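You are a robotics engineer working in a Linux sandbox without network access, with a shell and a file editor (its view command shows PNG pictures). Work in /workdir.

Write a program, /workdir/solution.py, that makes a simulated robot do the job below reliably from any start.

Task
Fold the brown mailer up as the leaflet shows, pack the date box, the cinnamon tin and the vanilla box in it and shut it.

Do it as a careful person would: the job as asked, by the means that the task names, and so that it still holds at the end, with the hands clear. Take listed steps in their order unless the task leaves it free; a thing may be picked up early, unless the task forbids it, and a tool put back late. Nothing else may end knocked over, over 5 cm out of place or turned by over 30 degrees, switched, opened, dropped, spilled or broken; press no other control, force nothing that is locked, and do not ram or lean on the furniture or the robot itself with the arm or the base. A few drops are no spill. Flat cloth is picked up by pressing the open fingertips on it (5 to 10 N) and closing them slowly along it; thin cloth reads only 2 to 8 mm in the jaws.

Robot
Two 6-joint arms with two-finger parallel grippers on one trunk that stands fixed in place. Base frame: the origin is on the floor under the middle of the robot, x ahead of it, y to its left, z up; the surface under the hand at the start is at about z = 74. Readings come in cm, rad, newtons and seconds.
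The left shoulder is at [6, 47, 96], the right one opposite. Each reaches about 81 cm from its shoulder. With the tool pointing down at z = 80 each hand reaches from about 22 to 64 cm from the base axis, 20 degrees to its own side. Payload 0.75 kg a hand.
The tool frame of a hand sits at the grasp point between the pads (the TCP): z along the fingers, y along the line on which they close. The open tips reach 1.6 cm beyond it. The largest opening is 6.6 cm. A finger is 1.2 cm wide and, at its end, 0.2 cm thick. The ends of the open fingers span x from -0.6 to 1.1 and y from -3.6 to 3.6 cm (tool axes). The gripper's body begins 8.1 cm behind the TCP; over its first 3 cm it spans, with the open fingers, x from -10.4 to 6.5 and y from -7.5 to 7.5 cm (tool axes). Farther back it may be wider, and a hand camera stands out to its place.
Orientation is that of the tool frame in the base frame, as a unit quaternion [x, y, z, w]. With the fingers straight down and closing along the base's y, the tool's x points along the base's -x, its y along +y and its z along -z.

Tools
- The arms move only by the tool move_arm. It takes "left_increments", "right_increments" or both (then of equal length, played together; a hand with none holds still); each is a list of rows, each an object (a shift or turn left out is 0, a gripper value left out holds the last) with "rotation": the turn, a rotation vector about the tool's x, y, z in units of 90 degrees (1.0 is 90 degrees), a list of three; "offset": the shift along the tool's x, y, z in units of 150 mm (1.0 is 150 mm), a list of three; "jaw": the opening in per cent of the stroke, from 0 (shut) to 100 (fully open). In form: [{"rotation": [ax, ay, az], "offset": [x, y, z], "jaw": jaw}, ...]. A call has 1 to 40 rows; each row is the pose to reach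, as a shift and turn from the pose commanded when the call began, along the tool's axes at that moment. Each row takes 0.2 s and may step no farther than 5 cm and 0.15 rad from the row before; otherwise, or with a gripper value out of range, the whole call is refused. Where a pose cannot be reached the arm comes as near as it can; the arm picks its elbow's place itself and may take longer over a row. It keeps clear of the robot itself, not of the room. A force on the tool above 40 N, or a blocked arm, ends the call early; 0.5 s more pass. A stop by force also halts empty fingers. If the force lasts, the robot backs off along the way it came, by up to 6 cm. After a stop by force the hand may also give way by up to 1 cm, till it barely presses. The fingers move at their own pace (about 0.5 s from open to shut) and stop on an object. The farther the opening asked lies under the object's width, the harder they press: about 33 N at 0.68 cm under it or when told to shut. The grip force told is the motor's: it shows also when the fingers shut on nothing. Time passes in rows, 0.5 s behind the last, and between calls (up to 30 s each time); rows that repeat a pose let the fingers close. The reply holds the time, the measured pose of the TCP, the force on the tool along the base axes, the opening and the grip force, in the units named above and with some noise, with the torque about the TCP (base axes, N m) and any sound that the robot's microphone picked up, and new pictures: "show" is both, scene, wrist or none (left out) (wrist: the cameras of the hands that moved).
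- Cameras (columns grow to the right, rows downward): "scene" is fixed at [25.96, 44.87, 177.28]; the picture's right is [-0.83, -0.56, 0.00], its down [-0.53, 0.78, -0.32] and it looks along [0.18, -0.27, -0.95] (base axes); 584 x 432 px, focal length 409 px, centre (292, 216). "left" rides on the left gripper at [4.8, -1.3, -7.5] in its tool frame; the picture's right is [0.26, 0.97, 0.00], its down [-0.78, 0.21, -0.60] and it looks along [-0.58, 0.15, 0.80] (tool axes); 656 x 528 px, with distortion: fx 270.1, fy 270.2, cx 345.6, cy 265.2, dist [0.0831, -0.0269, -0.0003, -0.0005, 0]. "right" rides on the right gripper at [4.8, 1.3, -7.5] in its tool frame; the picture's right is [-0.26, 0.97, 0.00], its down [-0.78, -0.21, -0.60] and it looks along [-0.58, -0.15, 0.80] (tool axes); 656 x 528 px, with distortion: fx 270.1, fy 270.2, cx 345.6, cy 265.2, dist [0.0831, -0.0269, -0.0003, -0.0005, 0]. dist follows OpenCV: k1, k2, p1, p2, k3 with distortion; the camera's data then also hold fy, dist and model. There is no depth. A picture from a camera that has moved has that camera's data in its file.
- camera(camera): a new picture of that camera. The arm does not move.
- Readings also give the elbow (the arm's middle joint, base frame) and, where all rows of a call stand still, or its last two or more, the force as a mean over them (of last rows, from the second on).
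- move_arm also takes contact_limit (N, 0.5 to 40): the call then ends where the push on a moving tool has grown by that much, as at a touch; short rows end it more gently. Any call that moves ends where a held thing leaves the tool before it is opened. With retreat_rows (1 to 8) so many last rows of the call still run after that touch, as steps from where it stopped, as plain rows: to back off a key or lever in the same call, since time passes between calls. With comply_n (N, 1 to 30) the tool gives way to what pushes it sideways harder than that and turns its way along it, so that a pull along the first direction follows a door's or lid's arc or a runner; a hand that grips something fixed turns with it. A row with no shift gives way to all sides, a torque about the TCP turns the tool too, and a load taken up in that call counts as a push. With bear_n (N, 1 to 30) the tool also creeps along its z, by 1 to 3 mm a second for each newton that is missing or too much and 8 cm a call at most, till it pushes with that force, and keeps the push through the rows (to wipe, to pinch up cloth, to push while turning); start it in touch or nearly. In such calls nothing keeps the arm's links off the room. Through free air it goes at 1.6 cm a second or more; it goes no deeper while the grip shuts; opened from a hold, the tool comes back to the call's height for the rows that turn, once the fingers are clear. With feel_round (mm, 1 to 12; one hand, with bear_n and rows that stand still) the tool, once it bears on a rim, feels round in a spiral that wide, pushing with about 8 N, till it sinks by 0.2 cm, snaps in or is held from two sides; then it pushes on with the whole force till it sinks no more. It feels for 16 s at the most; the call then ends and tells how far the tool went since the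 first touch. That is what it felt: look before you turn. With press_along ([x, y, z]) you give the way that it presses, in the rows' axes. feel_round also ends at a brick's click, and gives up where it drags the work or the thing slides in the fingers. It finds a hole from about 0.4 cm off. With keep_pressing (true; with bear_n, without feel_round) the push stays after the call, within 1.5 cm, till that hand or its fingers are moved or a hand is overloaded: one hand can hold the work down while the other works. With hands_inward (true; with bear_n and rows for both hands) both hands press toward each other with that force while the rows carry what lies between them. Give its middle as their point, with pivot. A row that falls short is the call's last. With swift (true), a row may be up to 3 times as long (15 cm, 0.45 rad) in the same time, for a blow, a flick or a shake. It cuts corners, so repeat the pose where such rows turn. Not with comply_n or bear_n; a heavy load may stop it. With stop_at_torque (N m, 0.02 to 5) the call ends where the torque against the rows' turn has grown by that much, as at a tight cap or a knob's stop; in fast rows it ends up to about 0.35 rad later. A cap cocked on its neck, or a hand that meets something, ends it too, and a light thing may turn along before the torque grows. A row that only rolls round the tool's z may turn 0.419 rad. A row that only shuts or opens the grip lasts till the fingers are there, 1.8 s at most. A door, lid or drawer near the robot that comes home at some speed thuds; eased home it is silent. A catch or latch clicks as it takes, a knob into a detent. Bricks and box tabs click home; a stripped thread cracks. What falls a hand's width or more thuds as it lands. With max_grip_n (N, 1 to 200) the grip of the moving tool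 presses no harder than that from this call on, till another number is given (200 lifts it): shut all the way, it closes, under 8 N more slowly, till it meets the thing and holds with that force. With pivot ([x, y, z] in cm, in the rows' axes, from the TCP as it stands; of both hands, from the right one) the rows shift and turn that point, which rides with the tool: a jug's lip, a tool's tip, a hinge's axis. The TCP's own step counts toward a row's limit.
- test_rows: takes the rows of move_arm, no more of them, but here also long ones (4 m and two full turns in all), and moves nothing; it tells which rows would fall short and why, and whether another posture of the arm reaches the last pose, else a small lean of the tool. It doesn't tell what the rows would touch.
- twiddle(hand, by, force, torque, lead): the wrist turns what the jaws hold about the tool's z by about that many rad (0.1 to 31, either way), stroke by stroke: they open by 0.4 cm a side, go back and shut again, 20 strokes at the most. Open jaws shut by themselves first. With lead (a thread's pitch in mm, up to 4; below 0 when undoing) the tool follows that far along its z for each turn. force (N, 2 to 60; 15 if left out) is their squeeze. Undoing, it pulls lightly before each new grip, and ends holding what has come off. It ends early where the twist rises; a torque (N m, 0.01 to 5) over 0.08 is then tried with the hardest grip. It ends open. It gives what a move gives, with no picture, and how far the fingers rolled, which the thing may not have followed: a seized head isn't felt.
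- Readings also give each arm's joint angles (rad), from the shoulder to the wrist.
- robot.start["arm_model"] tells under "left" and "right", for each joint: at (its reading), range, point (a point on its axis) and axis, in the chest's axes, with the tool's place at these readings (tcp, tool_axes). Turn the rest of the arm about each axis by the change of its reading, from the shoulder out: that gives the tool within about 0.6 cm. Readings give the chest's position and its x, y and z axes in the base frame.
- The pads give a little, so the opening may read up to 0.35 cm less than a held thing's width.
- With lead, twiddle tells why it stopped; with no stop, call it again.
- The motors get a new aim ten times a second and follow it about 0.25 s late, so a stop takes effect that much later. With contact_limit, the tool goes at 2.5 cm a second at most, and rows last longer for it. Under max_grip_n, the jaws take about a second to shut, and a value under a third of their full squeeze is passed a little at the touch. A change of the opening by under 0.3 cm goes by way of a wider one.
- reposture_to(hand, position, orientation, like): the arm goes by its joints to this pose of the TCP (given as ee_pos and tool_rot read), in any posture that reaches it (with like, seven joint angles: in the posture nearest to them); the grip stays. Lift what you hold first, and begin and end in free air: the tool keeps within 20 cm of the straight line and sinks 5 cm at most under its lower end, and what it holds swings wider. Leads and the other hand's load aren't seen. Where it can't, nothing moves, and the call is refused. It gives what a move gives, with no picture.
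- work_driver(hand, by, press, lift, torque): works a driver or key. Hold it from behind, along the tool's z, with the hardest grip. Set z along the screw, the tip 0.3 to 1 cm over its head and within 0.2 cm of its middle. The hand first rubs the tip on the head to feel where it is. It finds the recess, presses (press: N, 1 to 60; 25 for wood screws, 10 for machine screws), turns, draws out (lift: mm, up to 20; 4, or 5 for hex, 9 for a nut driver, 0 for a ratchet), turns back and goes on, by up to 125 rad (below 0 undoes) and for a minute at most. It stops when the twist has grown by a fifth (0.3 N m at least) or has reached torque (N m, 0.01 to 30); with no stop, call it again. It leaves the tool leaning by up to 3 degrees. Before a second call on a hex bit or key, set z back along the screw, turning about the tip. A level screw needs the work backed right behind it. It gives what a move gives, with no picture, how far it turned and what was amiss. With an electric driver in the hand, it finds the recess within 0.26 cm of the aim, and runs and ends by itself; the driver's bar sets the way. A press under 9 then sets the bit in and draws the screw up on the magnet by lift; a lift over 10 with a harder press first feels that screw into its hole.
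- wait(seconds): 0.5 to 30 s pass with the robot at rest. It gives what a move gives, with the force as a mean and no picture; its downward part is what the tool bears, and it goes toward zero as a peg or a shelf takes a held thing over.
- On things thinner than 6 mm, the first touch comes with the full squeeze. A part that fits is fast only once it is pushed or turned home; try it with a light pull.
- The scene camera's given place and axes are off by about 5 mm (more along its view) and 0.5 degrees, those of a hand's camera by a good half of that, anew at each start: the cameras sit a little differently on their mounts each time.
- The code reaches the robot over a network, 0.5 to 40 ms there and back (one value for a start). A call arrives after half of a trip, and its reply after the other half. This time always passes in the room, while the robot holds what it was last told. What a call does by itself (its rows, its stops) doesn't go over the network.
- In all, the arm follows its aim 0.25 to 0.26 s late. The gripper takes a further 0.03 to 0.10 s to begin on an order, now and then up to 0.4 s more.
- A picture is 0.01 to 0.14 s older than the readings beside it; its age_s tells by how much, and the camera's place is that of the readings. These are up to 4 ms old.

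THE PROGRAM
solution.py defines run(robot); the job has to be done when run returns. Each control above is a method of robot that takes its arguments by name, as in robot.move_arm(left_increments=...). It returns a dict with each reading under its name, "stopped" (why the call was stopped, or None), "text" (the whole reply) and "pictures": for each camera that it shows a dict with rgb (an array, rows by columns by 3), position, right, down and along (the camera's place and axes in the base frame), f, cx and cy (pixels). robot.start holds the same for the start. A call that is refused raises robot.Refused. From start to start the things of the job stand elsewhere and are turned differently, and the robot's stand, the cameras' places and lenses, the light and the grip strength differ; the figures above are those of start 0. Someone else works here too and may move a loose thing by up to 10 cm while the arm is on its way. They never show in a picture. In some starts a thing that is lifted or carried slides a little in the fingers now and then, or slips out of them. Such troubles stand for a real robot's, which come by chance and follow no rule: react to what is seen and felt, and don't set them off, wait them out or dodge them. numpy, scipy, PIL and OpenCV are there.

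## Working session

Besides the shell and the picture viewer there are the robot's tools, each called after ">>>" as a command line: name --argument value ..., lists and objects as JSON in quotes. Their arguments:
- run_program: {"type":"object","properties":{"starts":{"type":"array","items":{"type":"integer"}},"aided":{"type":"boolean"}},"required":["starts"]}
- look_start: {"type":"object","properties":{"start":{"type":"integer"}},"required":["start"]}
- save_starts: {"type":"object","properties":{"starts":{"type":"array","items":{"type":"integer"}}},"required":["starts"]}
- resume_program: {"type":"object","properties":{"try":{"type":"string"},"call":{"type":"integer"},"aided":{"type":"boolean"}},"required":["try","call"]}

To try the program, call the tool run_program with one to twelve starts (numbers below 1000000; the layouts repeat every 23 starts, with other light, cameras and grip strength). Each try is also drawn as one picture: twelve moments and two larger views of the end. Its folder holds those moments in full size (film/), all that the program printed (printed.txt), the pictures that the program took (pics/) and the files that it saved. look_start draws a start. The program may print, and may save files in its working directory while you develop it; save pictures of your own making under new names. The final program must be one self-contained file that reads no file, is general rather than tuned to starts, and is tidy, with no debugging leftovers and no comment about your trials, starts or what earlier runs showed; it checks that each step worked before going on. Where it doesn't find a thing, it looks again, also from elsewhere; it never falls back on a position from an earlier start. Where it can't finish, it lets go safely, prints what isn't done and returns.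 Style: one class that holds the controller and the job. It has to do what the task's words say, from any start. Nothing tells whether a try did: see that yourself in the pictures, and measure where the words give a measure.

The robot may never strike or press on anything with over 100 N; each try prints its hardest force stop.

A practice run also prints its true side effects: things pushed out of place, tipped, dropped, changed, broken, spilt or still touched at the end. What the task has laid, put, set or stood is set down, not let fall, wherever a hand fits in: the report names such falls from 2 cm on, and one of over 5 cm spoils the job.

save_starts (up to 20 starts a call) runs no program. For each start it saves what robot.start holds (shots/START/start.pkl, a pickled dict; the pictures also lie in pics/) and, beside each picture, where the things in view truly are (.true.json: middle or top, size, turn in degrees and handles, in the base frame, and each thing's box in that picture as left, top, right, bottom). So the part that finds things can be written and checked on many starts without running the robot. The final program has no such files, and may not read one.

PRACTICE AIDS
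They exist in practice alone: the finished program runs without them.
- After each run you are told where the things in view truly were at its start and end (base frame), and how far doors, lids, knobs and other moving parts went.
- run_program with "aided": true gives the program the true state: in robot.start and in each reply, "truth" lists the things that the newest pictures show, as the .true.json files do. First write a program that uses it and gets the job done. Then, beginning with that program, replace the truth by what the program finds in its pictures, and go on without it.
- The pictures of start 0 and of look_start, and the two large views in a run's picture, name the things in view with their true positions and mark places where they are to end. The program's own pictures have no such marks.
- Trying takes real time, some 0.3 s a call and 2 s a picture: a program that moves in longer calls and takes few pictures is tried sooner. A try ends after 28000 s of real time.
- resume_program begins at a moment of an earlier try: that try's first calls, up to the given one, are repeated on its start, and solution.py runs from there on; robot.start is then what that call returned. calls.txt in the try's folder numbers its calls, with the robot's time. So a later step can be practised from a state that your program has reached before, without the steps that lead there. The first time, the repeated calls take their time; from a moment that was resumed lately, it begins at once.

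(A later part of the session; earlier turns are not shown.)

```bash
cd /workdir; cat src/p2_see.py; cat dev/harness.py dev/lib.py dev/build.py dev/show.py
```

```text
    # ----------------------------------------------------------------------------------------- seeing

    def look(self, camera):
        """A new picture, with its camera's calibrated pose."""
        view = dict(self.robot.camera(camera=camera)["pictures"][camera], camera=camera)
        view["given"] = pose(np.c_[view["right"], view["down"], view["along"]], view["position"])
        if camera in HANDS:
            view["readings"] = self.joints(camera) - self.zero[camera]
            view["given"] = np.linalg.inv(self.forward(camera, view["readings"])) @ view["given"]
        view["log"] = np.log(cv2.GaussianBlur(view["rgb"].astype(np.float32), (0, 0), 0.7) + 4)
        return self.posed(view)

    def posed(self, view):
        camera = view["camera"]
        frame = view["given"] @ nudge(self.mount[camera])
        if camera in HANDS:
            frame = self.forward(camera, view["readings"] + self.zero[camera]) @ frame
        return dict(view, pose=frame)

    @staticmethod
    def card_shade(view, brown_spots):
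        """An image in which card is higher than the table, and the mask of where it is one or the other."""
        red, green, blue = np.moveaxis(view["log"], -1, 0)
        hue, warmth = 0.7 * (green - blue) - (red - green), red - blue
        pixels = project(view, brown_spots)
        values = np.array([sample(image, pixels, 0) for image in (hue, warmth, green)])
        usual = np.median(values[:, (values[1] > 0.15) & (values[2] > 3.9)], axis=1)
        brown = (np.abs(hue - usual[0]) < 0.17) & (np.abs(warmth - usual[1]) < 0.27) & (green > usual[2] - 0.8)
        return hue + 0.12 * green, brown

    @staticmethod
    def match_edges(view, shade, usable, points, normals, reach, least):
        """Searches across the model's edges for the steepest fall of `shade`. Returns the points that found
        one, the pixels of those falls and the edges' normals in the picture."""
        pixels = project(view, points)
        run = project(view, points + 0.1 * np.cross(UP, normals)) - pixels
        across = unit(run[:, ::-1] * (1, -1) + 1e-9)
        across *= np.sign(((project(view, points + 0.1 * normals) - pixels) * across).sum(1))[:, None]
        line = pixels[:, None] + across[:, None] * np.arange(-reach - 3, reach + 4)[:, None]
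        windows = np.lib.stride_tricks.sliding_window_view
        fall = windows(sample(shade, line), 7, 1) @ np.array([1, 1, 1, 0, -1, -1, -1]) / 3
        fall *= windows(sample(usable.astype(np.float32), line) > 0.9, 7, 1)[..., [0, -1]].all(-1)
        best = fall[:, 1:-1].argmax(1) + 1
        before, peak, after = (fall[np.arange(len(best)), best + k] for k in (-1, 0, 1))
        offset = best - reach + np.clip((before - after) / np.minimum(2 * (before - 2 * peak + after), -1e-6), -1, 1)
        found = peak > least
        return points[found], (pixels + across * offset[:, None])[found], across[found]

    @staticmethod
    def misses(view, match, moved=np.eye(4)):
        points, pixels, across = match
        return ((project(view, place(moved, points)) - pixels) * across).sum(1)

    @staticmethod
    def blank_edges(step=0.6):
        corners = HALF_OUTLINE + [(-u, v) for u, v in HALF_OUTLINE[-2::-1]]
        points, normals = along_edges(corners, step)
        return points + CARD * UP, normals

    def search_blank(self, view, middle, span, yaws):
        """The pose at which the flat blank's outline best fits a picture laid on the table."""
        cell, half = 0.4, 85
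        steps = np.arange(-half - round(span / cell), half + round(span / cell) + 1) * cell
        grid = np.stack(np.broadcast_arrays(middle[0] + steps, middle[1] + steps[:, None], TABLE + CARD), -1)
        shade, brown = self.card_shade(view, grid[half:-half:2, half:-half:2].reshape(-1, 3))
        pixels = project(view, grid)
        flat = cv2.GaussianBlur(sample(shade, pixels), (0, 0), 1.0)
        usable = cv2.erode((sample(brown, pixels, 0) > 0).astype(np.float32), np.ones((5, 5)))
        slopes = np.clip(np.stack(np.gradient(flat)[::-1], -1), -0.025, 0.025) * usable[..., None]
        slopes = cv2.GaussianBlur(slopes, (0, 0), 1.2)
        points, normals = self.blank_edges()
        results = []
        for yaw in yaws:
            template = np.zeros((2 * half + 1, 2 * half + 1, 2), np.float32)
            column, row = (np.round(points @ about_z(yaw).T / cell).astype(int)[:, :2] + half).T
            template[row, column] = -(normals @ about_z(yaw).T)[:, :2]
            _, score, _, (column, row) = cv2.minMaxLoc(cv2.matchTemplate(slopes, template, cv2.TM_CCORR))
            results.append((score, *grid[row + half, column + half, :2], yaw))
        return on_table(*max(results)[1:])

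    def fit_blank(self, view, frame, freedom):
        """Refines where the flat blank lies as this view has it. Returns that pose and the matched edges."""
        points, normals = self.blank_edges()
        shade, brown = self.card_shade(view, place(frame, points * 0.6))
        scale = view["f"] / np.linalg.norm(view["pose"][:3, 3] - frame[:3, 3])
        local = dict(view, pose=np.linalg.inv(frame) @ view["pose"])
        change = np.zeros(6)
        for reach in (1.6, 1.1, 0.7, 0.4, 0.3):
            reach = max(round(reach * scale), 3)
            moved = dict(view, pose=np.linalg.inv(nudge(change * freedom)) @ local["pose"])
            match = self.match_edges(moved, shade, brown, points, normals, reach, 0.04)
            change = least_squares(lambda x: np.r_[self.misses(local, match, nudge(x * freedom)), x], change,
                                   loss="cauchy", f_scale=max(reach / 5, 0.7)).x
        good = np.abs(self.misses(local, match, nudge(change * freedom))) < 1.5
        return frame @ nudge(change * freedom), tuple(part[good] for part in match)

    def find_blank(self):
        """Finds the flat blank in the scene camera's picture."""
        view = self.look("scene")
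        frame = self.search_blank(view, (42, 15), 32, np.radians(np.arange(0, 360, 4)))
        frame, match = self.fit_blank(view, frame, np.array([1, 1, 0, 0, 0, 0.1]))
        if len(match[0]) < 70:
            raise RuntimeError("the blank is not to be seen")
        self.box = frame
        return view, match

    def match_fingers(self, views):
        """The edges of the open fingertips in a hand's pictures, in the tool's frame."""
        hand = views[0]["camera"]
        mirror = np.array([1, -SIDE[hand], 1])
        edges = [along_edges(corners, 0.08, 0.5) for corners in FINGER_OUTLINES]
        points, normals = (np.vstack(part) for part in zip(*edges))
        points, normals = (points + TIP[2] * UP) * mirror, -normals * mirror
        dark = -np.sqrt(np.mean([view["rgb"].max(2) for view in views], 0)).astype(np.float32)
        local, change = dict(views[0], pose=views[0]["given"]), np.zeros(3)
        for reach in (20, 10, 5):
            moved = dict(local, pose=shift(-change) @ local["pose"])
            match = self.match_edges(moved, dark, dark < 0, points, normals, reach, 1.0)
            change = least_squares(lambda x: np.r_[self.misses(local, match, shift(x)), x], change,
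                                   loss="cauchy", f_scale=reach / 4).x
        return match

    def adjust(self, sightings, fingers):
        """Fits the joints' zeros, the cameras' mounts and the blank's pose to all that was seen of it."""
        spread = np.r_[[0.03] * 12, ([0.3] * 3 + [0.008] * 3) * 2, 0.5, 0.5, 1.0, [0.008] * 3, 2, 2, 0.05]
        start = self.box

        def errors(scaled):
            values = scaled * spread
            self.zero["left"], self.zero["right"], self.mount["left"], self.mount["right"], self.mount["scene"] = (
                values[:30].reshape(5, 6))
            self.box = start @ nudge(np.array([*values[30:32], 0, 0, 0, values[32]]))
            blank = [self.misses(self.posed(view), match, self.box) for view, match in sightings]
            tips = [2 * self.misses(dict(view, pose=view["given"] @ nudge(self.mount[view["camera"]])), match)
                    for view, match in fingers]
            return np.concatenate(blank + tips)

        def softened(scaled):
            error = errors(scaled)
            return np.r_[error / (1 + (error / 2) ** 2) ** 0.25, 6 * scaled]

        before = dict(self.zero)
        error = errors(least_squares(softened, np.zeros(len(spread)), max_nfev=30).x)
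        for hand in HANDS:
            self.aim[hand] = self.aim[hand] + self.zero[hand] - before[hand]
        return np.median(np.abs(error))



# ======== development harness (not part of the final program) ========
import pickle, base64, zlib, time, traceback
np.set_printoptions(precision=2, suppress=True, linewidth=200)
def short(n): return n.replace('brown mailer ','').replace('right ','R').replace('left ','L').replace(' wall','').replace('wall ','').replace('lid wing','wing').replace('tuck ','').replace(' ','')
def yaw_of(T): return np.degrees(np.arctan2(T[1,0],T[0,0]))
LOG=[]
NAMES={'front wall':'front','back wall':'back','lid':'lid','tuck flap':'flap',**{f'{d} {a}':f'{d} {b}' for d in HANDS for a,b in (('front ear','front ear'),('back ear','back ear'),('outer wall','outer'),('wall top','top'),('inner wall','inner'),('lid wing','wing'))}}
MID={'floor':(0,0),'front':(0,-9.78),'back':(0,9.82),'lid':(0,19.45),'flap':(0,28.8),**{f'{d} {a}':(SIDE[d]*u,v) for d in HANDS for a,u,v in (('outer',14,0),('top',17.98,0),('inner',21.91,0),('front ear',12.76,-9.68),('back ear',12.76,9.68),('wing',11.9,19.48))}}
class Spy:
    def __init__(s,robot,n=0): s.r=robot; s.n=n; s.start=robot.start; s.Refused=robot.Refused; s.truth={}; s.new={}; s.sounds=[]
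    def __getattr__(s,name):
        if name.startswith('__'): raise AttributeError(name)
        def f(**kw):
            r=getattr(s.r,name)(**kw); s.n+=1
            if r.get('truth'): s.new={t['name']:t for t in r['truth']}; s.truth.update(s.new)
            if r.get('stopped'): print('   [%d] STOPPED'%s.n,r['stopped'])
            for l in r['text'].split('\n'):
                if 'sound' in l.lower() or 'heard' in l or 'click' in l or 'thud' in l or 'out of reach' in l: print('   [%d]'%s.n,l[:150])
            return r
        return f
class Dev(MailerPacker):
    def play(s,orders,options):
        r=MailerPacker.play(s,orders,options)
        if not r:
            for h in orders: LOG.append((s.robot.n,h,s.sent[h],s.joints(h)-s.zero[h],np.r_[s.reply[h+'_wrist_force'],s.reply[h+'_wrist_torque']],s.way[h].copy(),s.push[h].copy(),s.aim[h]-s.zero[h]))
        return r
    def ang(s,cam,*names):
        v=s.look(cam); s.keep(v); T={short(n):t for n,t in s.robot.new.items()}
        return ' '.join('%s=%.1f'%(n,T[n]['now']) if n in T else n+'=?' for n in names)
    def note(s,h,tag,tip=TIP): s.rep(h,tag,tip)
    def true_state(s):
        T={('floor' if n=='brown mailer' else NAMES.get(n[13:])):t for n,t in s.robot.new.items() if n.startswith('brown mailer')}; T.pop(None,None)
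        folds=dict(s.folds,**{n:t['now'] for n,t in T.items() if 'now' in t}); F=panel_frames(folds)
        def known(n): return n in ('floor',None) or (n in T and known(PANELS[n][0]))
        ns=[n for n in T]; W=np.array([1 if known(n) else 0.15 for n in ns])[:,None]
        P=np.array([place(F[n],(*MID[n],0.15)) for n in ns]); Q=np.array([T[n]['centre'] for n in ns])+(0,0,0.04)
        B0=np.linalg.inv(s.fix)@s.box if hasattr(s,'fix') else s.box
        x=least_squares(lambda x:np.r_[(W*(place(B0@nudge(x),P)-Q)).ravel(),0.01*x[:3],0.1*x[3:]],np.zeros(6)).x
        return B0@nudge(x),folds
    def observe(s,tag='',cam='scene'):
        s.see(tag,cam); B,s.folds=s.true_state()
        if not hasattr(s,'fix'): s.fix=s.box@np.linalg.inv(B)
        s.box=s.fix@B
        b=s.robot.truth.get('goods board')
        if b and len(s.clutter)==0:
            g=np.array([(x,y,z) for x in np.linspace(-.5,.5,11)*b['size'][0] for y in np.linspace(-.5,.5,13)*b['size'][1] for z in (1.6,)])
            s.clutter=balls(place(s.fix@on_table(*b['centre'][:2],np.radians(b['yaw'])),g))
    def ck(s,name):
        d={k:v for k,v in s.__dict__.items() if k not in ('robot','sightings','reply') and not k.startswith('_')}
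        d['reply']={k:v for k,v in s.reply.items() if k not in ('pictures','arm_model','truth')}
        pickle.dump((s.robot.n,d),open('ck_%s.pkl'%name,'wb')); print('== ck',name,'call',s.robot.n,'t=%.0f'%s.reply['clock'])
    def see(s,tag='',cam='scene'):
        v=s.look(cam); T=s.robot.new; o=''
        if hasattr(s,'fix') and sum(n.startswith('brown') for n in T)>2:
            D=np.linalg.inv(s.box)@s.fix@s.true_state()[0]; o='| box off %s %s'%(D[:3,3].round(1),np.degrees(Rotation.from_matrix(D[:3,:3]).as_rotvec()).round())
        print('   [%d]'%s.robot.n,tag,' '.join('%s=%.0f'%(short(n),t['now']) for n,t in sorted(T.items()) if 'now' in t and abs(t['now'])>1.5),o)
        s.keep(v,tag); return v
    def keep(s,v,tag=''):
        pickle.dump(dict(view={k:x for k,x in v.items() if k!='log'},box=s.box,folds=dict(s.folds),truth=dict(s.robot.truth),new=list(s.robot.new),aim={h:s.joints(h) for h in HANDS},jaw=dict(s.jaw),tag=tag),open('v%03d.pkl'%s.robot.n,'wb'))
    def rep(s,h,tag='',tip=TIP):
        B=np.linalg.inv(s.box); a=place(B@s.here(h),tip); b=place(B@s.aimed(h),tip)
        print('   [%d]'%s.robot.n,tag,h[0],'tip',a,'err',a-b,'F',B[:3,:3]@np.array(s.reply[h+'_wrist_force']),'w',s.reply[h+'_width'])
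def run(robot):
    if CK:
        n,d=pickle.loads(zlib.decompress(base64.b64decode(CK))); m=Dev.__new__(Dev); d.pop('pinch',None); m.__dict__.update(d); m.robot=Spy(robot,n)
    else: m=Dev(Spy(robot))
    try: experiment(m)
    except Exception: print(''.join(traceback.format_exc().splitlines(True)[-7:]))
    pickle.dump(LOG,open('log.pkl','wb'))
import sys,pickle,json,glob,time,os
import numpy as np
np.set_printoptions(precision=2,suppress=True,linewidth=200)
SRC=''.join(open(f).read() for f in sorted(glob.glob('/workdir/src/p[0-8]*.py')))
exec(compile(SRC,'src','exec'))
sys.path.insert(0,'/workdir/dev')
from mont import mont
class Fake:
    def __init__(s,i):
        s.start=pickle.load(open(f'/workdir/shots/{i}/start.pkl','rb')); s.pics=dict(s.start['pictures'])
        s.truth={t['name']:t for c in ('left','right','scene') for t in json.load(open(glob.glob(f'/workdir/shots/{i}/pics/*{c}.true.json')[0]))['things']}
    def camera(s,camera): return {'pictures':{camera:s.pics[camera]}}
def yaw_of(T): return np.degrees(np.arctan2(T[1,0],T[0,0]))

def load(ck,view=None):
    n,d=pickle.load(open(ck,'rb')); m=MailerPacker.__new__(MailerPacker); d.pop('pinch',None); m.__dict__.update(d)
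    if view:
        v=pickle.load(open(view,'rb')); m.aim=dict(v['aim']); m.jaw=dict(v['jaw']); m.box=v['box']; m.folds=dict(v['folds'])
    return m
def why(m,hand,plans,things=None,n=12):
    things=m.surroundings(hand) if things is None else things
    k=0
    for plan in plans:
        path,jaws,states=zip(*plan['steps']); touch=plan.get('touch',()); rest=[x for x in PANELS if x not in touch]
        for q in ([plan['from']] if 'from' in plan else m.postures(hand,path[0])):
            ch=m.track(hand,q,path,99,9)[1:]; lw=m.leeway(ch)
            if lw<0.03:
                if lw>-0.6: L=np.minimum(ch-LOW,HIGH-ch); i,j=np.unravel_index(L.argmin(),L.shape); print('  lee %.2f step %d joint %d swing %.2f'%(lw,i,j,np.abs(np.diff(ch,axis=0)).max(initial=0)))
                continue
            c=[m.clearance(hand,q,j,np.vstack([things,m.card_points(f,rest)]),m.card_points(f,touch)) for q,j,f in zip(ch,jaws,states)]
            print('z',path[-1][:3,2],'lee %.2f'%lw,'clear',np.round(c,1)); k+=1
        if k>=n: break
def layout(i):
    f=Fake(i); m=MailerPacker(f); t=f.truth; b=t.get('brown mailer') or t.get('brown mailer inside')
    m.box=on_table(*b['centre'][:2],np.radians(b['yaw'])); b=t.get('goods board')
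    if b is None:
        c=t['cinnamon tin']; b=dict(centre=c['centre'],yaw=c['yaw'])
    g=np.array([(x,y,1.6) for x in np.linspace(-9.5,9.5,11) for y in np.linspace(-12.5,12.5,13)]+[(x,y,3.2) for x in np.linspace(-6,6,7) for y in np.linspace(-10.5,10.5,11)])
    m.clutter=balls(place(on_table(*b['centre'][:2],np.radians(b['yaw'])),g)); return m
def where(B): return '(%.0f %.0f %.0f)'%(*B[:2,3],yaw_of(B))
def showlog(run,ck,a,b,tip=TIP,hand=None,box=None):
    m=load(ck); B=np.linalg.inv(m.box if box is None else box)
    for n,h,sent,q,w,way,push,aim in pickle.load(open(run+'/log.pkl','rb')):
        if a<=n<=b and hand in (None,h):
            T=B@m.forward(h,q+m.zero[h]); A=B@m.forward(h,aim+m.zero[h])
            print(n,h[0],'tip',place(T,tip),'aim',place(A,tip),'F',(B[:3,:3]@w[:3]).round(1),'push',(B[:3,:3]@push).round(1),'y',T[:3,1].round(1))
class Dry(MailerPacker):
    """offline stand-in: plays nothing, the arm is where it is aimed"""
    def play(s,orders,options):
        for h in orders: s.sent[h]=orders[h][-1][0]
    def swing(s,h,g): s.aim[h]=g; s.sent[h]=s.forward(h,g)
    def joints(s,h): return s.aim[h] if hasattr(s,'aim') else MailerPacker.joints(s,h)
    def rep(s,h,tag='',tip=None): print('rep',h,tag)
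    def see(s,tag='',cam=''): pass
    def observe(s,tag='',cam=''): print('observe',tag)
    def ck(s,n): print('ck',n)
    note=rep
class Mute:
    def wait(s,**k): pass
def dry(exp,ck,view=None,prep=None):
    m=load(ck,view); m.__class__=Dry; m.robot=Mute(); g=dict(globals()); exec(open(exp).read(),g)
    if prep: prep(m)
    g['experiment'](m); return m
def culprit(m,hand,plan,things=None):
    """nearest thing per step"""
    things=m.surroundings(hand) if things is None else things
    path,jaws,states=zip(*plan['steps']); touch=plan.get('touch',())
    ch=max((m.track(hand,q,path,99,9)[1:] for q in m.postures(hand,path[0])),key=m.leeway); out=[]
    for q,j,s in zip(ch,jaws,states):
        c={n:(m.clearance(hand,q,j,NOTHING,m.card_points(s,[n])) if n in touch else m.clearance(hand,q,j,m.card_points(s,[n]),balls(np.array([[500,0,0]])))) for n in PANELS}
        c['things']=m.clearance(hand,q,j,things,balls(np.array([[500,0,0]]))); c['none']=m.clearance(hand,q,j,NOTHING,balls(np.array([[500,0,0]])))-1e-6
        n=min(c,key=c.get); out.append('%s %.1f'%(n.replace('left ','L').replace('right ','R'),c[n]))
    return 'lee %.2f '%m.leeway(ch)+' | '.join(out)
def margin_of(m,hand,plan,things=None,floor=-9):
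    things=m.surroundings(hand) if things is None else things
    path,jaws,states=zip(*plan['steps']); touch=plan.get('touch',()); rest=[x for x in PANELS if x not in touch]
    ch=max((m.track(hand,q,path,99,9)[1:] for q in m.postures(hand,path[0])),key=m.leeway); lw=m.leeway(ch)
    if lw<0.03: return -9,lw
    w=9
    for q,j,f in list(zip(ch,jaws,states))[::-1]:
        w=min(w,m.clearance(hand,q,j,np.vstack([things,m.card_points(f,rest)]),m.card_points(f,touch)))
        if w<floor: break
    return w,lw
Dry.ang=lambda s,*a:''
Dry.heard=lambda s,x:2
def truth_of(v): return pickle.load(open(v,'rb'))['truth']
import sys,glob,pickle,base64,zlib,os
# usage: build.py experiment.py [checkpoint.pkl]   |   build.py final
os.chdir('/workdir')
src=''.join(open(f).read() for f in sorted(glob.glob('src/p[0-8]*.py')))
if sys.argv[1]=='final': out=src+open('src/p9_run.py').read()
else:
    ck=''
    if len(sys.argv)>2:
        b=open(sys.argv[2],'rb').read(); ck=base64.b64encode(zlib.compress(b)).decode(); print('resume: try',os.path.dirname(sys.argv[2]),'call',pickle.loads(b)[0])
    out=src+open('dev/harness.py').read()+open(sys.argv[1]).read()+'\nCK=%r\n'%ck
compile(out,'solution.py','exec'); open('solution.py','w').write(out)
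# show.py RUN calls... [crop l t r b] [scale]
import sys,pickle,numpy as np,cv2
def show(run,calls,crop=None,k=1,cols=3,out='/workdir/dev/v.png',gain=1.0):
    ims=[]
    for c in calls:
        d=pickle.load(open(f'{run}/v{c:03d}.pkl','rb')); im=d['view']['rgb']
        if crop: im=im[crop[1]:crop[3],crop[0]:crop[2]]
        im=cv2.resize(np.clip(im*gain,0,255).astype(np.uint8),None,fx=k,fy=k,interpolation=cv2.INTER_CUBIC).copy()
        cv2.putText(im,str(c),(4,16),0,0.55,(255,255,0),2); ims.append(im)
    H=max(i.shape[0] for i in ims); W=max(i.shape[1] for i in ims)
    ims=[np.pad(i,((0,H-i.shape[0]),(0,W-i.shape[1]),(0,0))) for i in ims]
    while len(ims)%cols and len(ims)>cols: ims.append(ims[0]*0)
    cv2.imwrite(out,np.vstack([np.hstack(ims[i:i+cols]) for i in range(0,len(ims),cols)])[...,::-1])
if __name__=='__main__':
    a=sys.argv
    show(a[1],[int(x) for x in a[2].split(',')],eval(a[3]) if len(a)>3 else None,float(a[4]) if len(a)>4 else 1,int(a[5]) if len(a)>5 else 3)
```

```bash
cd /workdir; for e in e16 e17 e18 e23 e24 e25 e28 e29; do echo "#### $e"; cat dev/$e.py; done; cat runs/052_start1/printed.txt | tail -40; cat runs/053_start1/printed.txt | tail -30
```

```text
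#### e16
def experiment(m):
    E='left back ear'; goal=on_table(41,28,np.radians(-106)); N=10
    boxes=between(m.box,goal,np.linalg.norm(goal[:3,3]-m.box[:3,3])/9.99,9)
    states=[{'back':a,E:np.interp(a,(0,70),(45,0)),'box':boxes[k]} for k,a in enumerate(np.linspace(10,90,N))]
    G=np.linalg.inv(m.panel(E))@m.aimed('left')
    m.follow('left',m.holding_steps('left',E,states),step=1.5,hold=1); m.rep('left','90'); m.observe('up'); m.ck('up')
    K=m.approach('right',m.ramp_plans()); m.move('right',jaw=0); m.follow('right',K['steps'][1:2],step=1.5,hold=1); m.rep('right','ramp')
    S=m.held_steps(E,G,[m.creased(a) for a in (90,100,110,120,130,140,150,158,165,171,176)])
    for p,j,s in S:
        f=np.interp(s['back'],(90,176),(5,15))
        m.follow('left',[(p,j,dict(s,push=f*m.panel('back',s)[:3,2]*(1,1,1) if s['back']>125 else -f*UP))],step=0.8,hold=1)
        if s['back']>115: m.rep('left','%.0f'%s['back']); m.see()
    m.robot.wait(seconds=14); m.see(); m.rep('right','ramp'); m.ck('hard')
    m.follow('left',S[:-1][::-1],step=1,hold=1); m.see()
    m.follow('right',K['steps'][:1]); m.park('right'); m.observe('90'); m.ck('creased')
    m.let_go('left',4,6); m.observe('free')
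#### e17
def ears(m,h,top=150):
    for wall in ('back','front'):
        ear=f'{h} {wall} ear'
        P=next(m.vetted(h,m.ear_push_plans(h,wall,top),margin=-1.0)); m.travel(h,P['chain'][0]); m.move(h,jaw=0); S=P['steps']
        m.follow(h,S[1:6],step=1.2,hold=1)
        m.follow(h,S[6:],step=1.2,hold=1); m.rep(h,'top'); m.robot.wait(seconds=12); m.see()
        m.follow(h,[(p,j,{ear:s[ear]}) for p,j,s in S[5:-1][::-1]],step=1.5); m.move(h,m.aimed(h)@shift((0,0,-7))); m.folds[ear]=90; m.observe('ear done')
def experiment(m):
    E='left back ear'; goal=on_table(36,23,np.radians(-98)); m.folds[E]=0
    m.box=on_table(*m.box[:2,3],np.radians(yaw_of(m.box)))
    m.follow('left',m.holding_steps('left',E,m.carry_states(m.box,goal)),step=1.5,hold=1)
    R=55
    states=[{'box':m.rocked(w),E:np.interp(w,(20,90),(0,45))} for w in np.linspace(0,R,6)[1:]]
    m.follow('left',m.holding_steps('left',E,states),step=1.5,hold=1); m.rep('left','rocked'); m.observe('rocked'); m.ck('rocked')
    tilt=np.degrees(np.arccos(m.box[2,2]))
    then=[{'front':91*k,'box':m.rocked(-tilt*k)} for k in np.linspace(0,1,7)[1:]]
    S=m.pinch('right',m.pinch_plans('front',[(7.3,-10.6)],[135,125],then,6.6),m.clutter); m.rep('right','pinched'); m.see()
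    m.let_go('left',4,6); m.park('left')
    m.follow('right',S[:3],step=1.5,hold=1); m.rep('right','half'); m.see()
    m.follow('right',S[3:],step=1.5,hold=1); m.move('right',push=-12*UP,hold=1); m.rep('right','down'); m.observe('held'); m.ck('held')
    ears(m,'left'); m.ck('ears')
#### e18
def experiment(m):
    h='left'; flat=m.box; A=m.aimed('right'); m.move('right',shift(3.5*UP)@A,step=1,hold=1); m.box=shift(2*UP)@m.box; m.park('left'); m.observe('lifted')
    P=next(m.vetted(h,m.flap_plans(h),margin=0)); m.travel(h,P['chain'][0]); S=P['steps']; m.follow('left',S[1:2],step=1.5); m.follow('left',S[2:5],step=0.8,hold=1); m.rep('left','under'); m.see()
    m.move('right',A,push=-15*UP,step=1,hold=1); m.box=flat; m.folds['front']=91; m.folds['left outer']=0
    S=next(m.vetted('left',m.flap_plans('left'),margin=-1))['steps']; m.see('lowered')
    m.follow('left',S[5:8],step=1,hold=1); m.rep('left','45'); m.see()
    m.follow('left',S[8:],step=1,hold=1); m.rep('left','85'); m.see(); m.see('','left'); m.ck('raised')
    m.robot.wait(seconds=6)
    m.follow(h,S[6:-1][::-1],step=1.5,hold=1); m.move(h,m.aimed(h)@shift((0,0,-7))); m.park(h); m.observe('sprung'); m.ck('sprung')
    P=next(m.vetted(h,m.roll_plans(h),margin=-0.5)); m.travel(h,P['chain'][0]); S=P['steps']; m.move(h,jaw=0)
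    m.follow(h,S[1:7],step=1.2,hold=1); m.rep(h,'up'); m.see(); m.ck('stood')
    for k in range(7,16):
        m.follow(h,S[k:k+1],step=0.8,hold=1)
        if k>=9: m.rep(h,'roll %d'%S[k][2]['left top']); m.see('',h)
    m.move(h,jaw=0,hold=4); m.rep(h,'shut'); m.see('',h); m.see(); m.ck('squeezed')
    m.let_go(h,4,8); m.see('',h); m.park(h); m.observe('after'); m.ck('rolled')
#### e23
def experiment(m):
    m.folds['left wing']=13
    F=lambda z:m.box@tool((-9.98,-1,z),90,0,180)
    for roll in (0,180):
        P={'steps':[(m.box@tool((-9.98,-1,z),90,0,roll),4,{}) for z in (12,3.6)],'touch':['left outer','left top','left inner','left front ear','left back ear']}
        print(roll,[p['chain'][-1] for p in m.vetted('left',[P],margin=-0.5)],(np.linalg.inv(m.box)@P['steps'][0][0])[:3,0])
    plans=[{'steps':[(m.box@tool((-9.98,-1,z),90,0,roll),4,{}) for z in (12,3.6)],'touch':['left outer','left top','left inner','left front ear','left back ear']} for roll in (0,180)]
    S=m.begin('left',plans,-0.5); m.follow('left',S,step=1.5); m.move('left',jaw=0,hold=4); m.rep('left','wall')
    m.move('right'); m.let_go('right',4,7); m.park('right'); m.observe('held by left'); m.ck('left')
    m.turn_round((35,18,64)); m.observe('turned'); m.ck('turned')
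    m.let_go('left',4,8); m.park('left'); m.observe('free')
    m.pinch('right',m.pinch_plans('front',[(-4,-11)],(60,50,70))); m.rep('right','pinched')
    m.move('right',push=-12*UP,hold=1); m.observe('held'); m.ck('held')
    m.fold_ear('right','back'); m.fold_ear('right','front'); m.ck('ears')
    m.raise_flap('right'); m.ck('sprung')
    m.roll_side('right'); m.see(); m.ck('locked')
    m.let_go('left',4,8); m.park('left'); m.observe('done'); m.ck('rolled')
#### e24
def experiment(m):
    m.follow('right',[(p,j,dict(s,push=-14*UP)) for p,j,s in m.holding_steps('right','front',[{'front':90.5}])],step=0.5,hold=1); m.observe('upright')
    m.roll_side('right'); m.see(); m.ck('locked')
    m.let_go('left',4,8); m.park('left'); m.observe('done'); m.ck('rolled')
    m.move('right'); m.let_go('right',4,7); m.park('right'); m.observe('free'); m.ck('free')
#### e25
def experiment(m):
    m.fold_wing('left','right'); m.ck('wing1'); m.park('left')
    m.follow('right',m.holding_steps('right','front',m.carry_states(m.box,on_table(32,13,np.radians(66)))),step=1.5,hold=1)
    m.let_go('right',4,7); m.park('right'); m.observe('station'); m.ck('station')
    for name in GOODS:
        t=m.robot.truth[name]; spot=m.fix@shift((0,0,t['foot_top_z'][0]-TABLE))@on_table(*t['centre'][:2],np.radians(t['yaw']))
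        m.pack(name,spot); m.see('','right'); t=m.robot.truth[name]; print(name,place(np.linalg.inv(m.box)@m.fix,t['centre']),t['yaw'],t['tilt'])
    m.park('right'); m.observe('packed'); m.ck('packed')
    m.pinch('left',m.pinch_plans('front',[(0,-11),(3,-11)],(90,110,70))); m.move('left',push=-12*UP,hold=1); m.observe('held')
    m.fold_wing('right','left'); m.park('right'); m.ck('wing2')
    m.move('left'); m.let_go('left',4,7); m.park('left'); m.observe('free'); m.ck('free')
#### e28
def experiment(m):
    A=lambda:m.ang('scene','lid','flap','back','front','Lwing','Rwing')
    m.move('right'); m.let_go('right',4,7); m.park('right'); m.observe('free')
    m.pinch('left',m.pinch_plans('front',[(0,-11),(3,-11)],(90,110,70),m.carry_states(m.box,on_table(33,11,np.radians(-5))))); m.move('left',push=-12*UP,hold=1); m.observe('held')
    m.fold_wing('right','left'); m.park('right'); m.ck('wing2')
    m.follow('left',m.holding_steps('left','front',m.carry_states(m.box,on_table(33,11,np.radians(-5)))),step=1.5,hold=1)
    m.let_go('left',4,7); m.park('left'); m.observe('station'); m.ck('station')
    for name in GOODS:
        t=m.robot.truth[name]; spot=m.fix@shift((0,0,t['foot_top_z'][0]-TABLE))@on_table(*t['centre'][:2],np.radians(t['yaw']))
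        m.pack(name,spot); m.park('right'); m.observe(name); t=m.robot.truth[name]; print(name,place(np.linalg.inv(m.box)@m.fix,t['centre']),t['yaw'],t['tilt'])
    m.ck('packed')
    T=m.begin('right',m.stop_plans(),0.3); m.follow('right',T,step=1.0,hold=1); m.rep('right','stop')
    S=m.begin('left',m.lid_plans(),0.3); m.follow('left',S[:2],step=1.0,hold=1)
    m.follow('left',S[2:5],step=0.8,hold=1); m.rep('left','24 '+A())
    m.follow('left',S[5:8],step=0.8,hold=1); m.rep('left','50 '+A()); m.withdraw('right'); m.observe('50'); m.ck('half')
    T=m.begin('right',m.tuck_plans(),0.1); m.follow('right',T[:2],step=1.0,hold=1)
    m.follow('right',T[2:6],step=0.8,hold=1); m.rep('right','55 '+A())
    m.follow('right',T[6:10],step=0.8,hold=1); m.rep('right','110 '+A()); m.see(); m.ck('bent')
    for k in range(3):
        m.follow_all({'left':S[8+k:9+k],'right':T[10+k:11+k]},step=0.6,hold=1); m.rep('right','%d '%S[8+k][2]['lid']+A())
    m.see('','right'); m.withdraw('right'); m.see('out'); m.ck('tucked')
    for k in range(11,14): m.follow('left',S[k:k+1],step=0.6,hold=1); m.rep('left','%d '%S[k][2]['lid']+A())
    m.bear('left',12); m.rep('left','pressed '+A()); m.ck('shut'); m.robot.wait(seconds=20); m.see()
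    m.move('left'); m.withdraw('left'); m.see('let go'); m.see('','right'); m.robot.wait(seconds=20); m.see('','right'); m.ck('end')
#### e29
def experiment(m):
    A=lambda:m.ang('scene','lid','flap','back','front','Lwing','Rwing')
    m.crease_flap(); m.observe('creased','left'); m.ck('flap')
    L=m.lid_plans(); R=m.tuck_plans()
    S=m.begin('left',L,0.3); m.follow('left',S[:1],step=1.0,hold=1)
    T=m.begin('right',R,0.1); m.follow('right',T[:2],step=1.0,hold=1)
    m.follow('right',T[2:6],step=0.8,hold=1); m.rep('right','105 '+A()); m.follow('left',S[1:2],step=0.8,hold=1); m.ck('bent')
    for k,n in ((0,2),(2,2),(4,2),(6,1),(7,1),(8,1)):
        m.follow_all({'left':S[2+k:2+k+n],'right':T[6+k:6+k+n]},step=0.7,hold=1); m.rep('right','%d '%m.folds['lid']+A()); m.see()
    m.see('','right'); m.withdraw('right'); m.see('out'); m.ck('tucked')
    for k in range(11,14): m.follow('left',S[k:k+1],step=0.6,hold=1); m.rep('left','%d '%S[k][2]['lid']+A())
    m.bear('left',12); m.rep('left','pressed '+A()); m.ck('shut'); m.robot.wait(seconds=20); m.see()
    m.move('left'); m.withdraw('left'); m.see('let go'); m.see('','right'); m.robot.wait(seconds=20); m.see('','right'); m.ck('end')
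   [385] station  
== ck station call 385 t=583
   [391] gripped r tip [ 20.52 -23.75   2.15] err [-0.34  0.31  0.04] F [-3.57 -2.61  3.52] w 5.25
   [394] down r tip [-0.05  1.3   0.94] err [-0.05  0.1   0.09] F [-2.23 -5.41  2.92] w 5.25
   [400] date box  
date box [ 0.21 -0.08  1.11] 95.0 0
   [406] gripped r tip [ 17.34 -31.9    2.08] err [-0.33  0.18 -0.12] F [-0.93 -0.88  1.9 ] w 4.36
   [409] down r tip [-0.08  1.14  2.63] err [-0.08 -0.06  0.08] F [-1.19 -2.41  2.6 ] w 4.36
   [415] cinnamon tin  
cinnamon tin [-0.17 -0.31  2.81] 84.0 0
   [420] gripped r tip [ 15.39 -39.52   2.14] err [-0.16  0.   -0.06] F [-0.23 -0.82  2.  ] w 2.85
   [423] down r tip [-0.04 -0.29  4.58] err [-0.04 -0.01 -0.05] F [-0.53  0.36  2.2 ] w 2.85
   [428] vanilla box  
vanilla box [ 0.16 -0.58  4.41] 175.0 0
== ck packed call 428 t=661
   [432] stop r tip [ 0.05 -6.91  5.03] err [ 0.05 -0.01  0.06] F [-1.23 -3.12  0.9 ] w 6.58
   [438] 24 lid=22.5 flap=-0.0 back=91.1 front=87.2 Lwing=? Rwing=100.2 l tip [-0.06  2.89 15.26] err [-0.06 -0.22 -0.14] F [-0.44  2.77  0.1 ] w 4.98
   [440] 50 lid=48.5 flap=-0.0 back=91.1 front=87.2 Lwing=? Rwing=100.2 l tip [-0.    0.01 13.03] err [-0.    0.08 -0.16] F [-3.16  3.94  2.4 ] w 4.98
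   [442] 50 back=91 front=87 Lfrontear=90 Linner=100 Louter=90 Ltop=79 lid=48 Rbackear=90 Rinner=99 Rwing=100 Rtop=81 | box off [ 0.  -0.1  0. ] [-0. -0.  0.]
== ck half call 442 t=679
   [451] 55 lid=57.0 flap=1.7 back=91.1 front=87.0 Lwing=? Rwing=100.1 r tip [-0.21 -7.36 14.25] err [-0.21  0.17 -0.24] F [1.68 3.76 0.01] w 0.0
   [453] 110 lid=72.9 flap=1.6 back=91.1 front=87.0 Lwing=? Rwing=100.0 r tip [-0.26 -4.76 11.32] err [-0.26  0.17  0.22] F [-0.8   0.02  2.5 ] w 0.0
   [454]  back=91 front=87 Lfrontear=90 Linner=100 Louter=90 Ltop=79 lid=73 Rbackear=90 Rinner=99 Rwing=100 Rtop=81 flap=2 | box off [ 0.1  0.3 -0. ] [-0.  0. -1.]
== ck bent call 454 t=696
   [456] 55 lid=78.9 flap=1.6 back=91.0 front=87.0 Lwing=? Rwing=100.0 r tip [-0.18 -4.92 10.11] err [-0.18  0.21  0.23] F [0.34 0.72 3.7 ] w 0.0
   [458] 60 lid=81.5 flap=1.6 back=91.1 front=87.0 Lwing=? Rwing=100.0 r tip [-0.41 -5.    9.73] err [-0.41  0.31  0.42] F [1.27 0.41 1.7 ] w 0.0
   [460] 66 lid=84.5 flap=1.6 back=91.1 front=87.0 Lwing=? Rwing=100.0 r tip [-0.43 -5.15  9.08] err [-0.43  0.43  0.44] F [0.56 0.54 2.4 ] w 0.0
   [461]  back=91 front=87 Linner=100 Lwing=89 Ltop=79 lid=84 Rinner=99 Rwing=100 Router=90 Rtop=81 flap=2 | box off [ 0.1  0.4 -0. ] [ 0.  0. -1.]
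   [463] out back=91 front=87 Linner=100 Lwing=89 Ltop=79 lid=76 Rinner=99 Rwing=100 Router=90 Rtop=81 flap=2 | box off [ 0.1  0.4 -0. ] [ 0. -0. -1.]
== ck tucked call 463 t=701
   [465] 74 lid=75.4 flap=1.2 back=91.1 front=87.0 Lwing=89.0 Rwing=100.0 l tip [-0.35 -1.67  9.73] err [-0.33  0.06 -0.4 ] F [-2.98  1.94  1.81] w 5.0
   [467] 82 lid=83.7 flap=1.2 back=91.1 front=87.0 Lwing=89.1 Rwing=100.0 l tip [-0.27 -1.89  8.64] err [-0.25  0.12 -0.37] F [-2.02  2.43  1.01] w 4.97
   [469] 90 lid=88.3 flap=-0.0 back=91.1 front=86.9 Lwing=89.2 Rwing=100.0 l tip [-0.05 -2.03  7.95] err [-0.03  0.12  0.09] F [-5.59  5.4   9.52] w 4.96
   [471] pressed lid=88.3 flap=-0.2 back=91.1 front=86.9 Lwing=89.2 Rwing=100.0 l tip [-0.07 -2.05  7.89] err [-0.05  0.1   0.03] F [-4.78  4.27  9.92] w 4.96
== ck shut call 471 t=706
   [473]  back=91 front=87 Linner=100 Lwing=89 Ltop=79 lid=88 Rinner=99 Rwing=100 Router=90 Rtop=81 | box off [ 0.2  0.3 -0. ] [ 0.  0. -1.]
   [476] let go back=91 front=87 Linner=100 Lwing=89 Ltop=79 lid=56 Rinner=99 Rwing=100 Router=90 Rtop=81 | box off [ 0.2  0.2 -0. ] [ 0.  0. -1.]
   [477]  back=91 front=87 Lfrontear=90 Linner=100 Lwing=89 Louter=90 Ltop=79 lid=56 Rinner=99 Rwing=100 Router=90 Rtop=81 | box off [ 0.2  0.2 -0. ] [ 0.  0. -1.]
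   [479]  back=91 front=87 Lfrontear=90 Linner=100 Lwing=89 Louter=90 Ltop=79 lid=56 Rinner=99 Rwing=100 Router=90 Rtop=81 | box off [ 0.2  0.2 -0. ] [ 0.  0. -1.]
== ck end call 479 t=728
   [437] flap=81.9 lid=12.2 back=89.2 l tip [-6.44  1.1  18.98] err [-0.04 -0.16 -0.02] F [-0.58  2.06  1.1 ] w 0.19
   [442] creased back=90 front=87 Lfrontear=90 Linner=100 Lwing=89 Louter=90 Ltop=79 Rinner=99 Rwing=100 Rtop=80 flap=48 | box off [-0.1  1.4  0. ] [-0.  0. -0.]
== ck flap call 442 t=689
   [456] 105 lid=22.1 flap=48.6 back=91.1 front=87.0 Lwing=88.8 Rwing=100.1 r tip [-0.27  1.73 18.83] err [-0.27  0.15  0.21] F [-1.49 -0.25  5.2 ] w 0.0
== ck bent call 457 t=712
   [459] 17 lid=37.5 flap=47.8 back=91.1 front=87.0 Lwing=88.8 Rwing=100.1 r tip [-0.25 -1.01 17.35] err [-0.25  0.2   0.72] F [0.19 0.01 3.9 ] w 0.0
   [460]  back=91 front=87 Linner=100 Lwing=89 Louter=90 Ltop=79 lid=38 Rbackear=90 Rinner=99 Rwing=100 Rtop=81 flap=48 | box off [0. 0. 0.] [ 0. -0.  0.]
   [462] 33 lid=57.1 flap=47.8 back=91.0 front=87.0 Lwing=88.8 Rwing=100.0 r tip [-0.02 -3.02 14.42] err [-0.02  0.21  0.43] F [ 0.1 -1.2  4.2] w 0.0
   [463]  back=91 front=87 Lfrontear=90 Linner=100 Lwing=89 Louter=90 Ltop=79 lid=57 Rinner=99 Rwing=100 Rtop=81 flap=48 | box off [0.  0.7 0. ] [ 0. -0.  0.]
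   [465] 50 lid=72.8 flap=47.8 back=91.1 front=87.0 Lwing=88.9 Rwing=99.9 r tip [-0.27 -4.17 11.43] err [-0.27  0.33  0.42] F [0.09 0.1  2.2 ] w 0.0
   [466]  back=91 front=87 Lfrontear=90 Linner=100 Lwing=89 Louter=90 Ltop=79 lid=73 Rinner=99 Rwing=100 Rtop=81 flap=48 | box off [-0.   0.9  0. ] [ 0. -0. -0.]
   [468] 55 lid=76.5 flap=47.8 back=91.1 front=87.0 Lwing=89.0 Rwing=99.9 r tip [-0.29 -4.4  10.65] err [-0.29  0.36  0.38] F [0.39 1.14 2.8 ] w 0.0
   [469]  back=91 front=87 Lfrontear=90 Linner=100 Lwing=89 Ltop=79 lid=76 Rfrontear=90 Rinner=99 Rwing=100 Rtop=81 flap=48 | box off [0.  0.9 0. ] [-0. -0. -0.]
   [471] 60 lid=79.3 flap=47.8 back=91.1 front=87.0 Lwing=89.0 Rwing=99.9 r tip [-0.25 -4.69 10.1 ] err [-0.25  0.34  0.38] F [1.26 0.41 2.7 ] w 0.0
   [472]  back=91 front=87 Lfrontear=90 Linner=100 Lwing=89 Louter=90 Ltop=79 lid=79 Rinner=99 Rwing=100 Rtop=81 flap=48 | box off [0.  0.9 0. ] [-0. -0. -0.]
   [474] 66 lid=81.5 flap=47.8 back=91.1 front=87.0 Lwing=89.1 Rwing=99.9 r tip [-0.23 -5.1   9.34] err [-0.23  0.22  0.27] F [-0.14  0.38  2.5 ] w 0.0
   [475]  back=91 front=87 Lfrontear=90 Linner=100 Lwing=89 Ltop=79 lid=82 Rfrontear=90 Rinner=99 Rwing=100 Rtop=81 flap=48 | box off [ 0.   0.9 -0. ] [-0. -0. -0.]
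   [476]  back=91 front=87 Lfrontear=90 Linner=100 Lwing=89 Ltop=79 lid=82 Rfrontear=90 Rinner=99 Rwing=100 Rtop=81 flap=48 | box off [ 0.   0.9 -0. ] [-0. -0. -0.]
   [478] out back=91 front=87 Lfrontear=90 Linner=100 Lwing=89 Louter=90 Ltop=79 lid=69 Rinner=99 Rwing=100 Rtop=81 flap=48 | box off [-0.   0.9  0. ] [-0. -0. -0.]
== ck tucked call 478 t=723
   [480] 74 lid=74.8 flap=47.5 back=91.1 front=86.9 Lwing=89.0 Rwing=99.9 l tip [ 0.01 -1.43 10.01] err [ 0.01 -0.02  0.01] F [-1.66  0.54  2.3 ] w 4.99
   [482] 82 lid=81.9 flap=47.5 back=91.1 front=86.9 Lwing=89.1 Rwing=99.9 l tip [ 0.04 -1.61  8.97] err [0.04 0.06 0.02] F [-1.11  2.2   1.9 ] w 4.99
   [484] 90 lid=86.1 flap=33.1 back=91.1 front=86.9 Lwing=89.1 Rwing=99.9 l tip [ 0.17 -1.8   8.34] err [ 0.17 -0.    0.47] F [-5.29  4.81  9.6 ] w 4.97
   [487] pressed lid=86.3 flap=31.6 back=91.1 front=86.9 Lwing=89.1 Rwing=99.9 l tip [ 0.17 -1.78  8.29] err [0.17 0.02 0.42] F [-4.07  5.62 12.81] w 4.97
== ck shut call 487 t=729
   [489]  back=91 front=87 Lfrontear=90 Linner=100 Lwing=89 Ltop=79 lid=87 Rfrontear=90 Rinner=99 Rwing=100 Rtop=81 flap=28 | box off [0.1 0.8 0. ] [-0. -0. -0.]
   [492] let go back=91 front=87 Lfrontear=90 Linner=100 Lwing=89 Louter=90 Ltop=79 lid=55 Rinner=99 Rwing=100 Rtop=81 flap=38 | box off [0.1 0.8 0. ] [-0. -0. -0.]
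   [493]  back=91 front=87 Lfrontear=90 Linner=100 Lwing=89 Louter=90 Ltop=79 lid=55 Rinner=99 Rwing=100 Rtop=81 flap=38 | box off [0.1 0.8 0. ] [-0. -0. -0.]
   [495]  back=91 front=87 Linner=100 Lwing=89 Louter=90 Ltop=79 lid=55 Rinner=99 Rwing=100 Router=90 Rtop=81 flap=38 | box off [0.1 0.8 0. ] [-0. -0. -0.]
== ck end call 495 t=751
```

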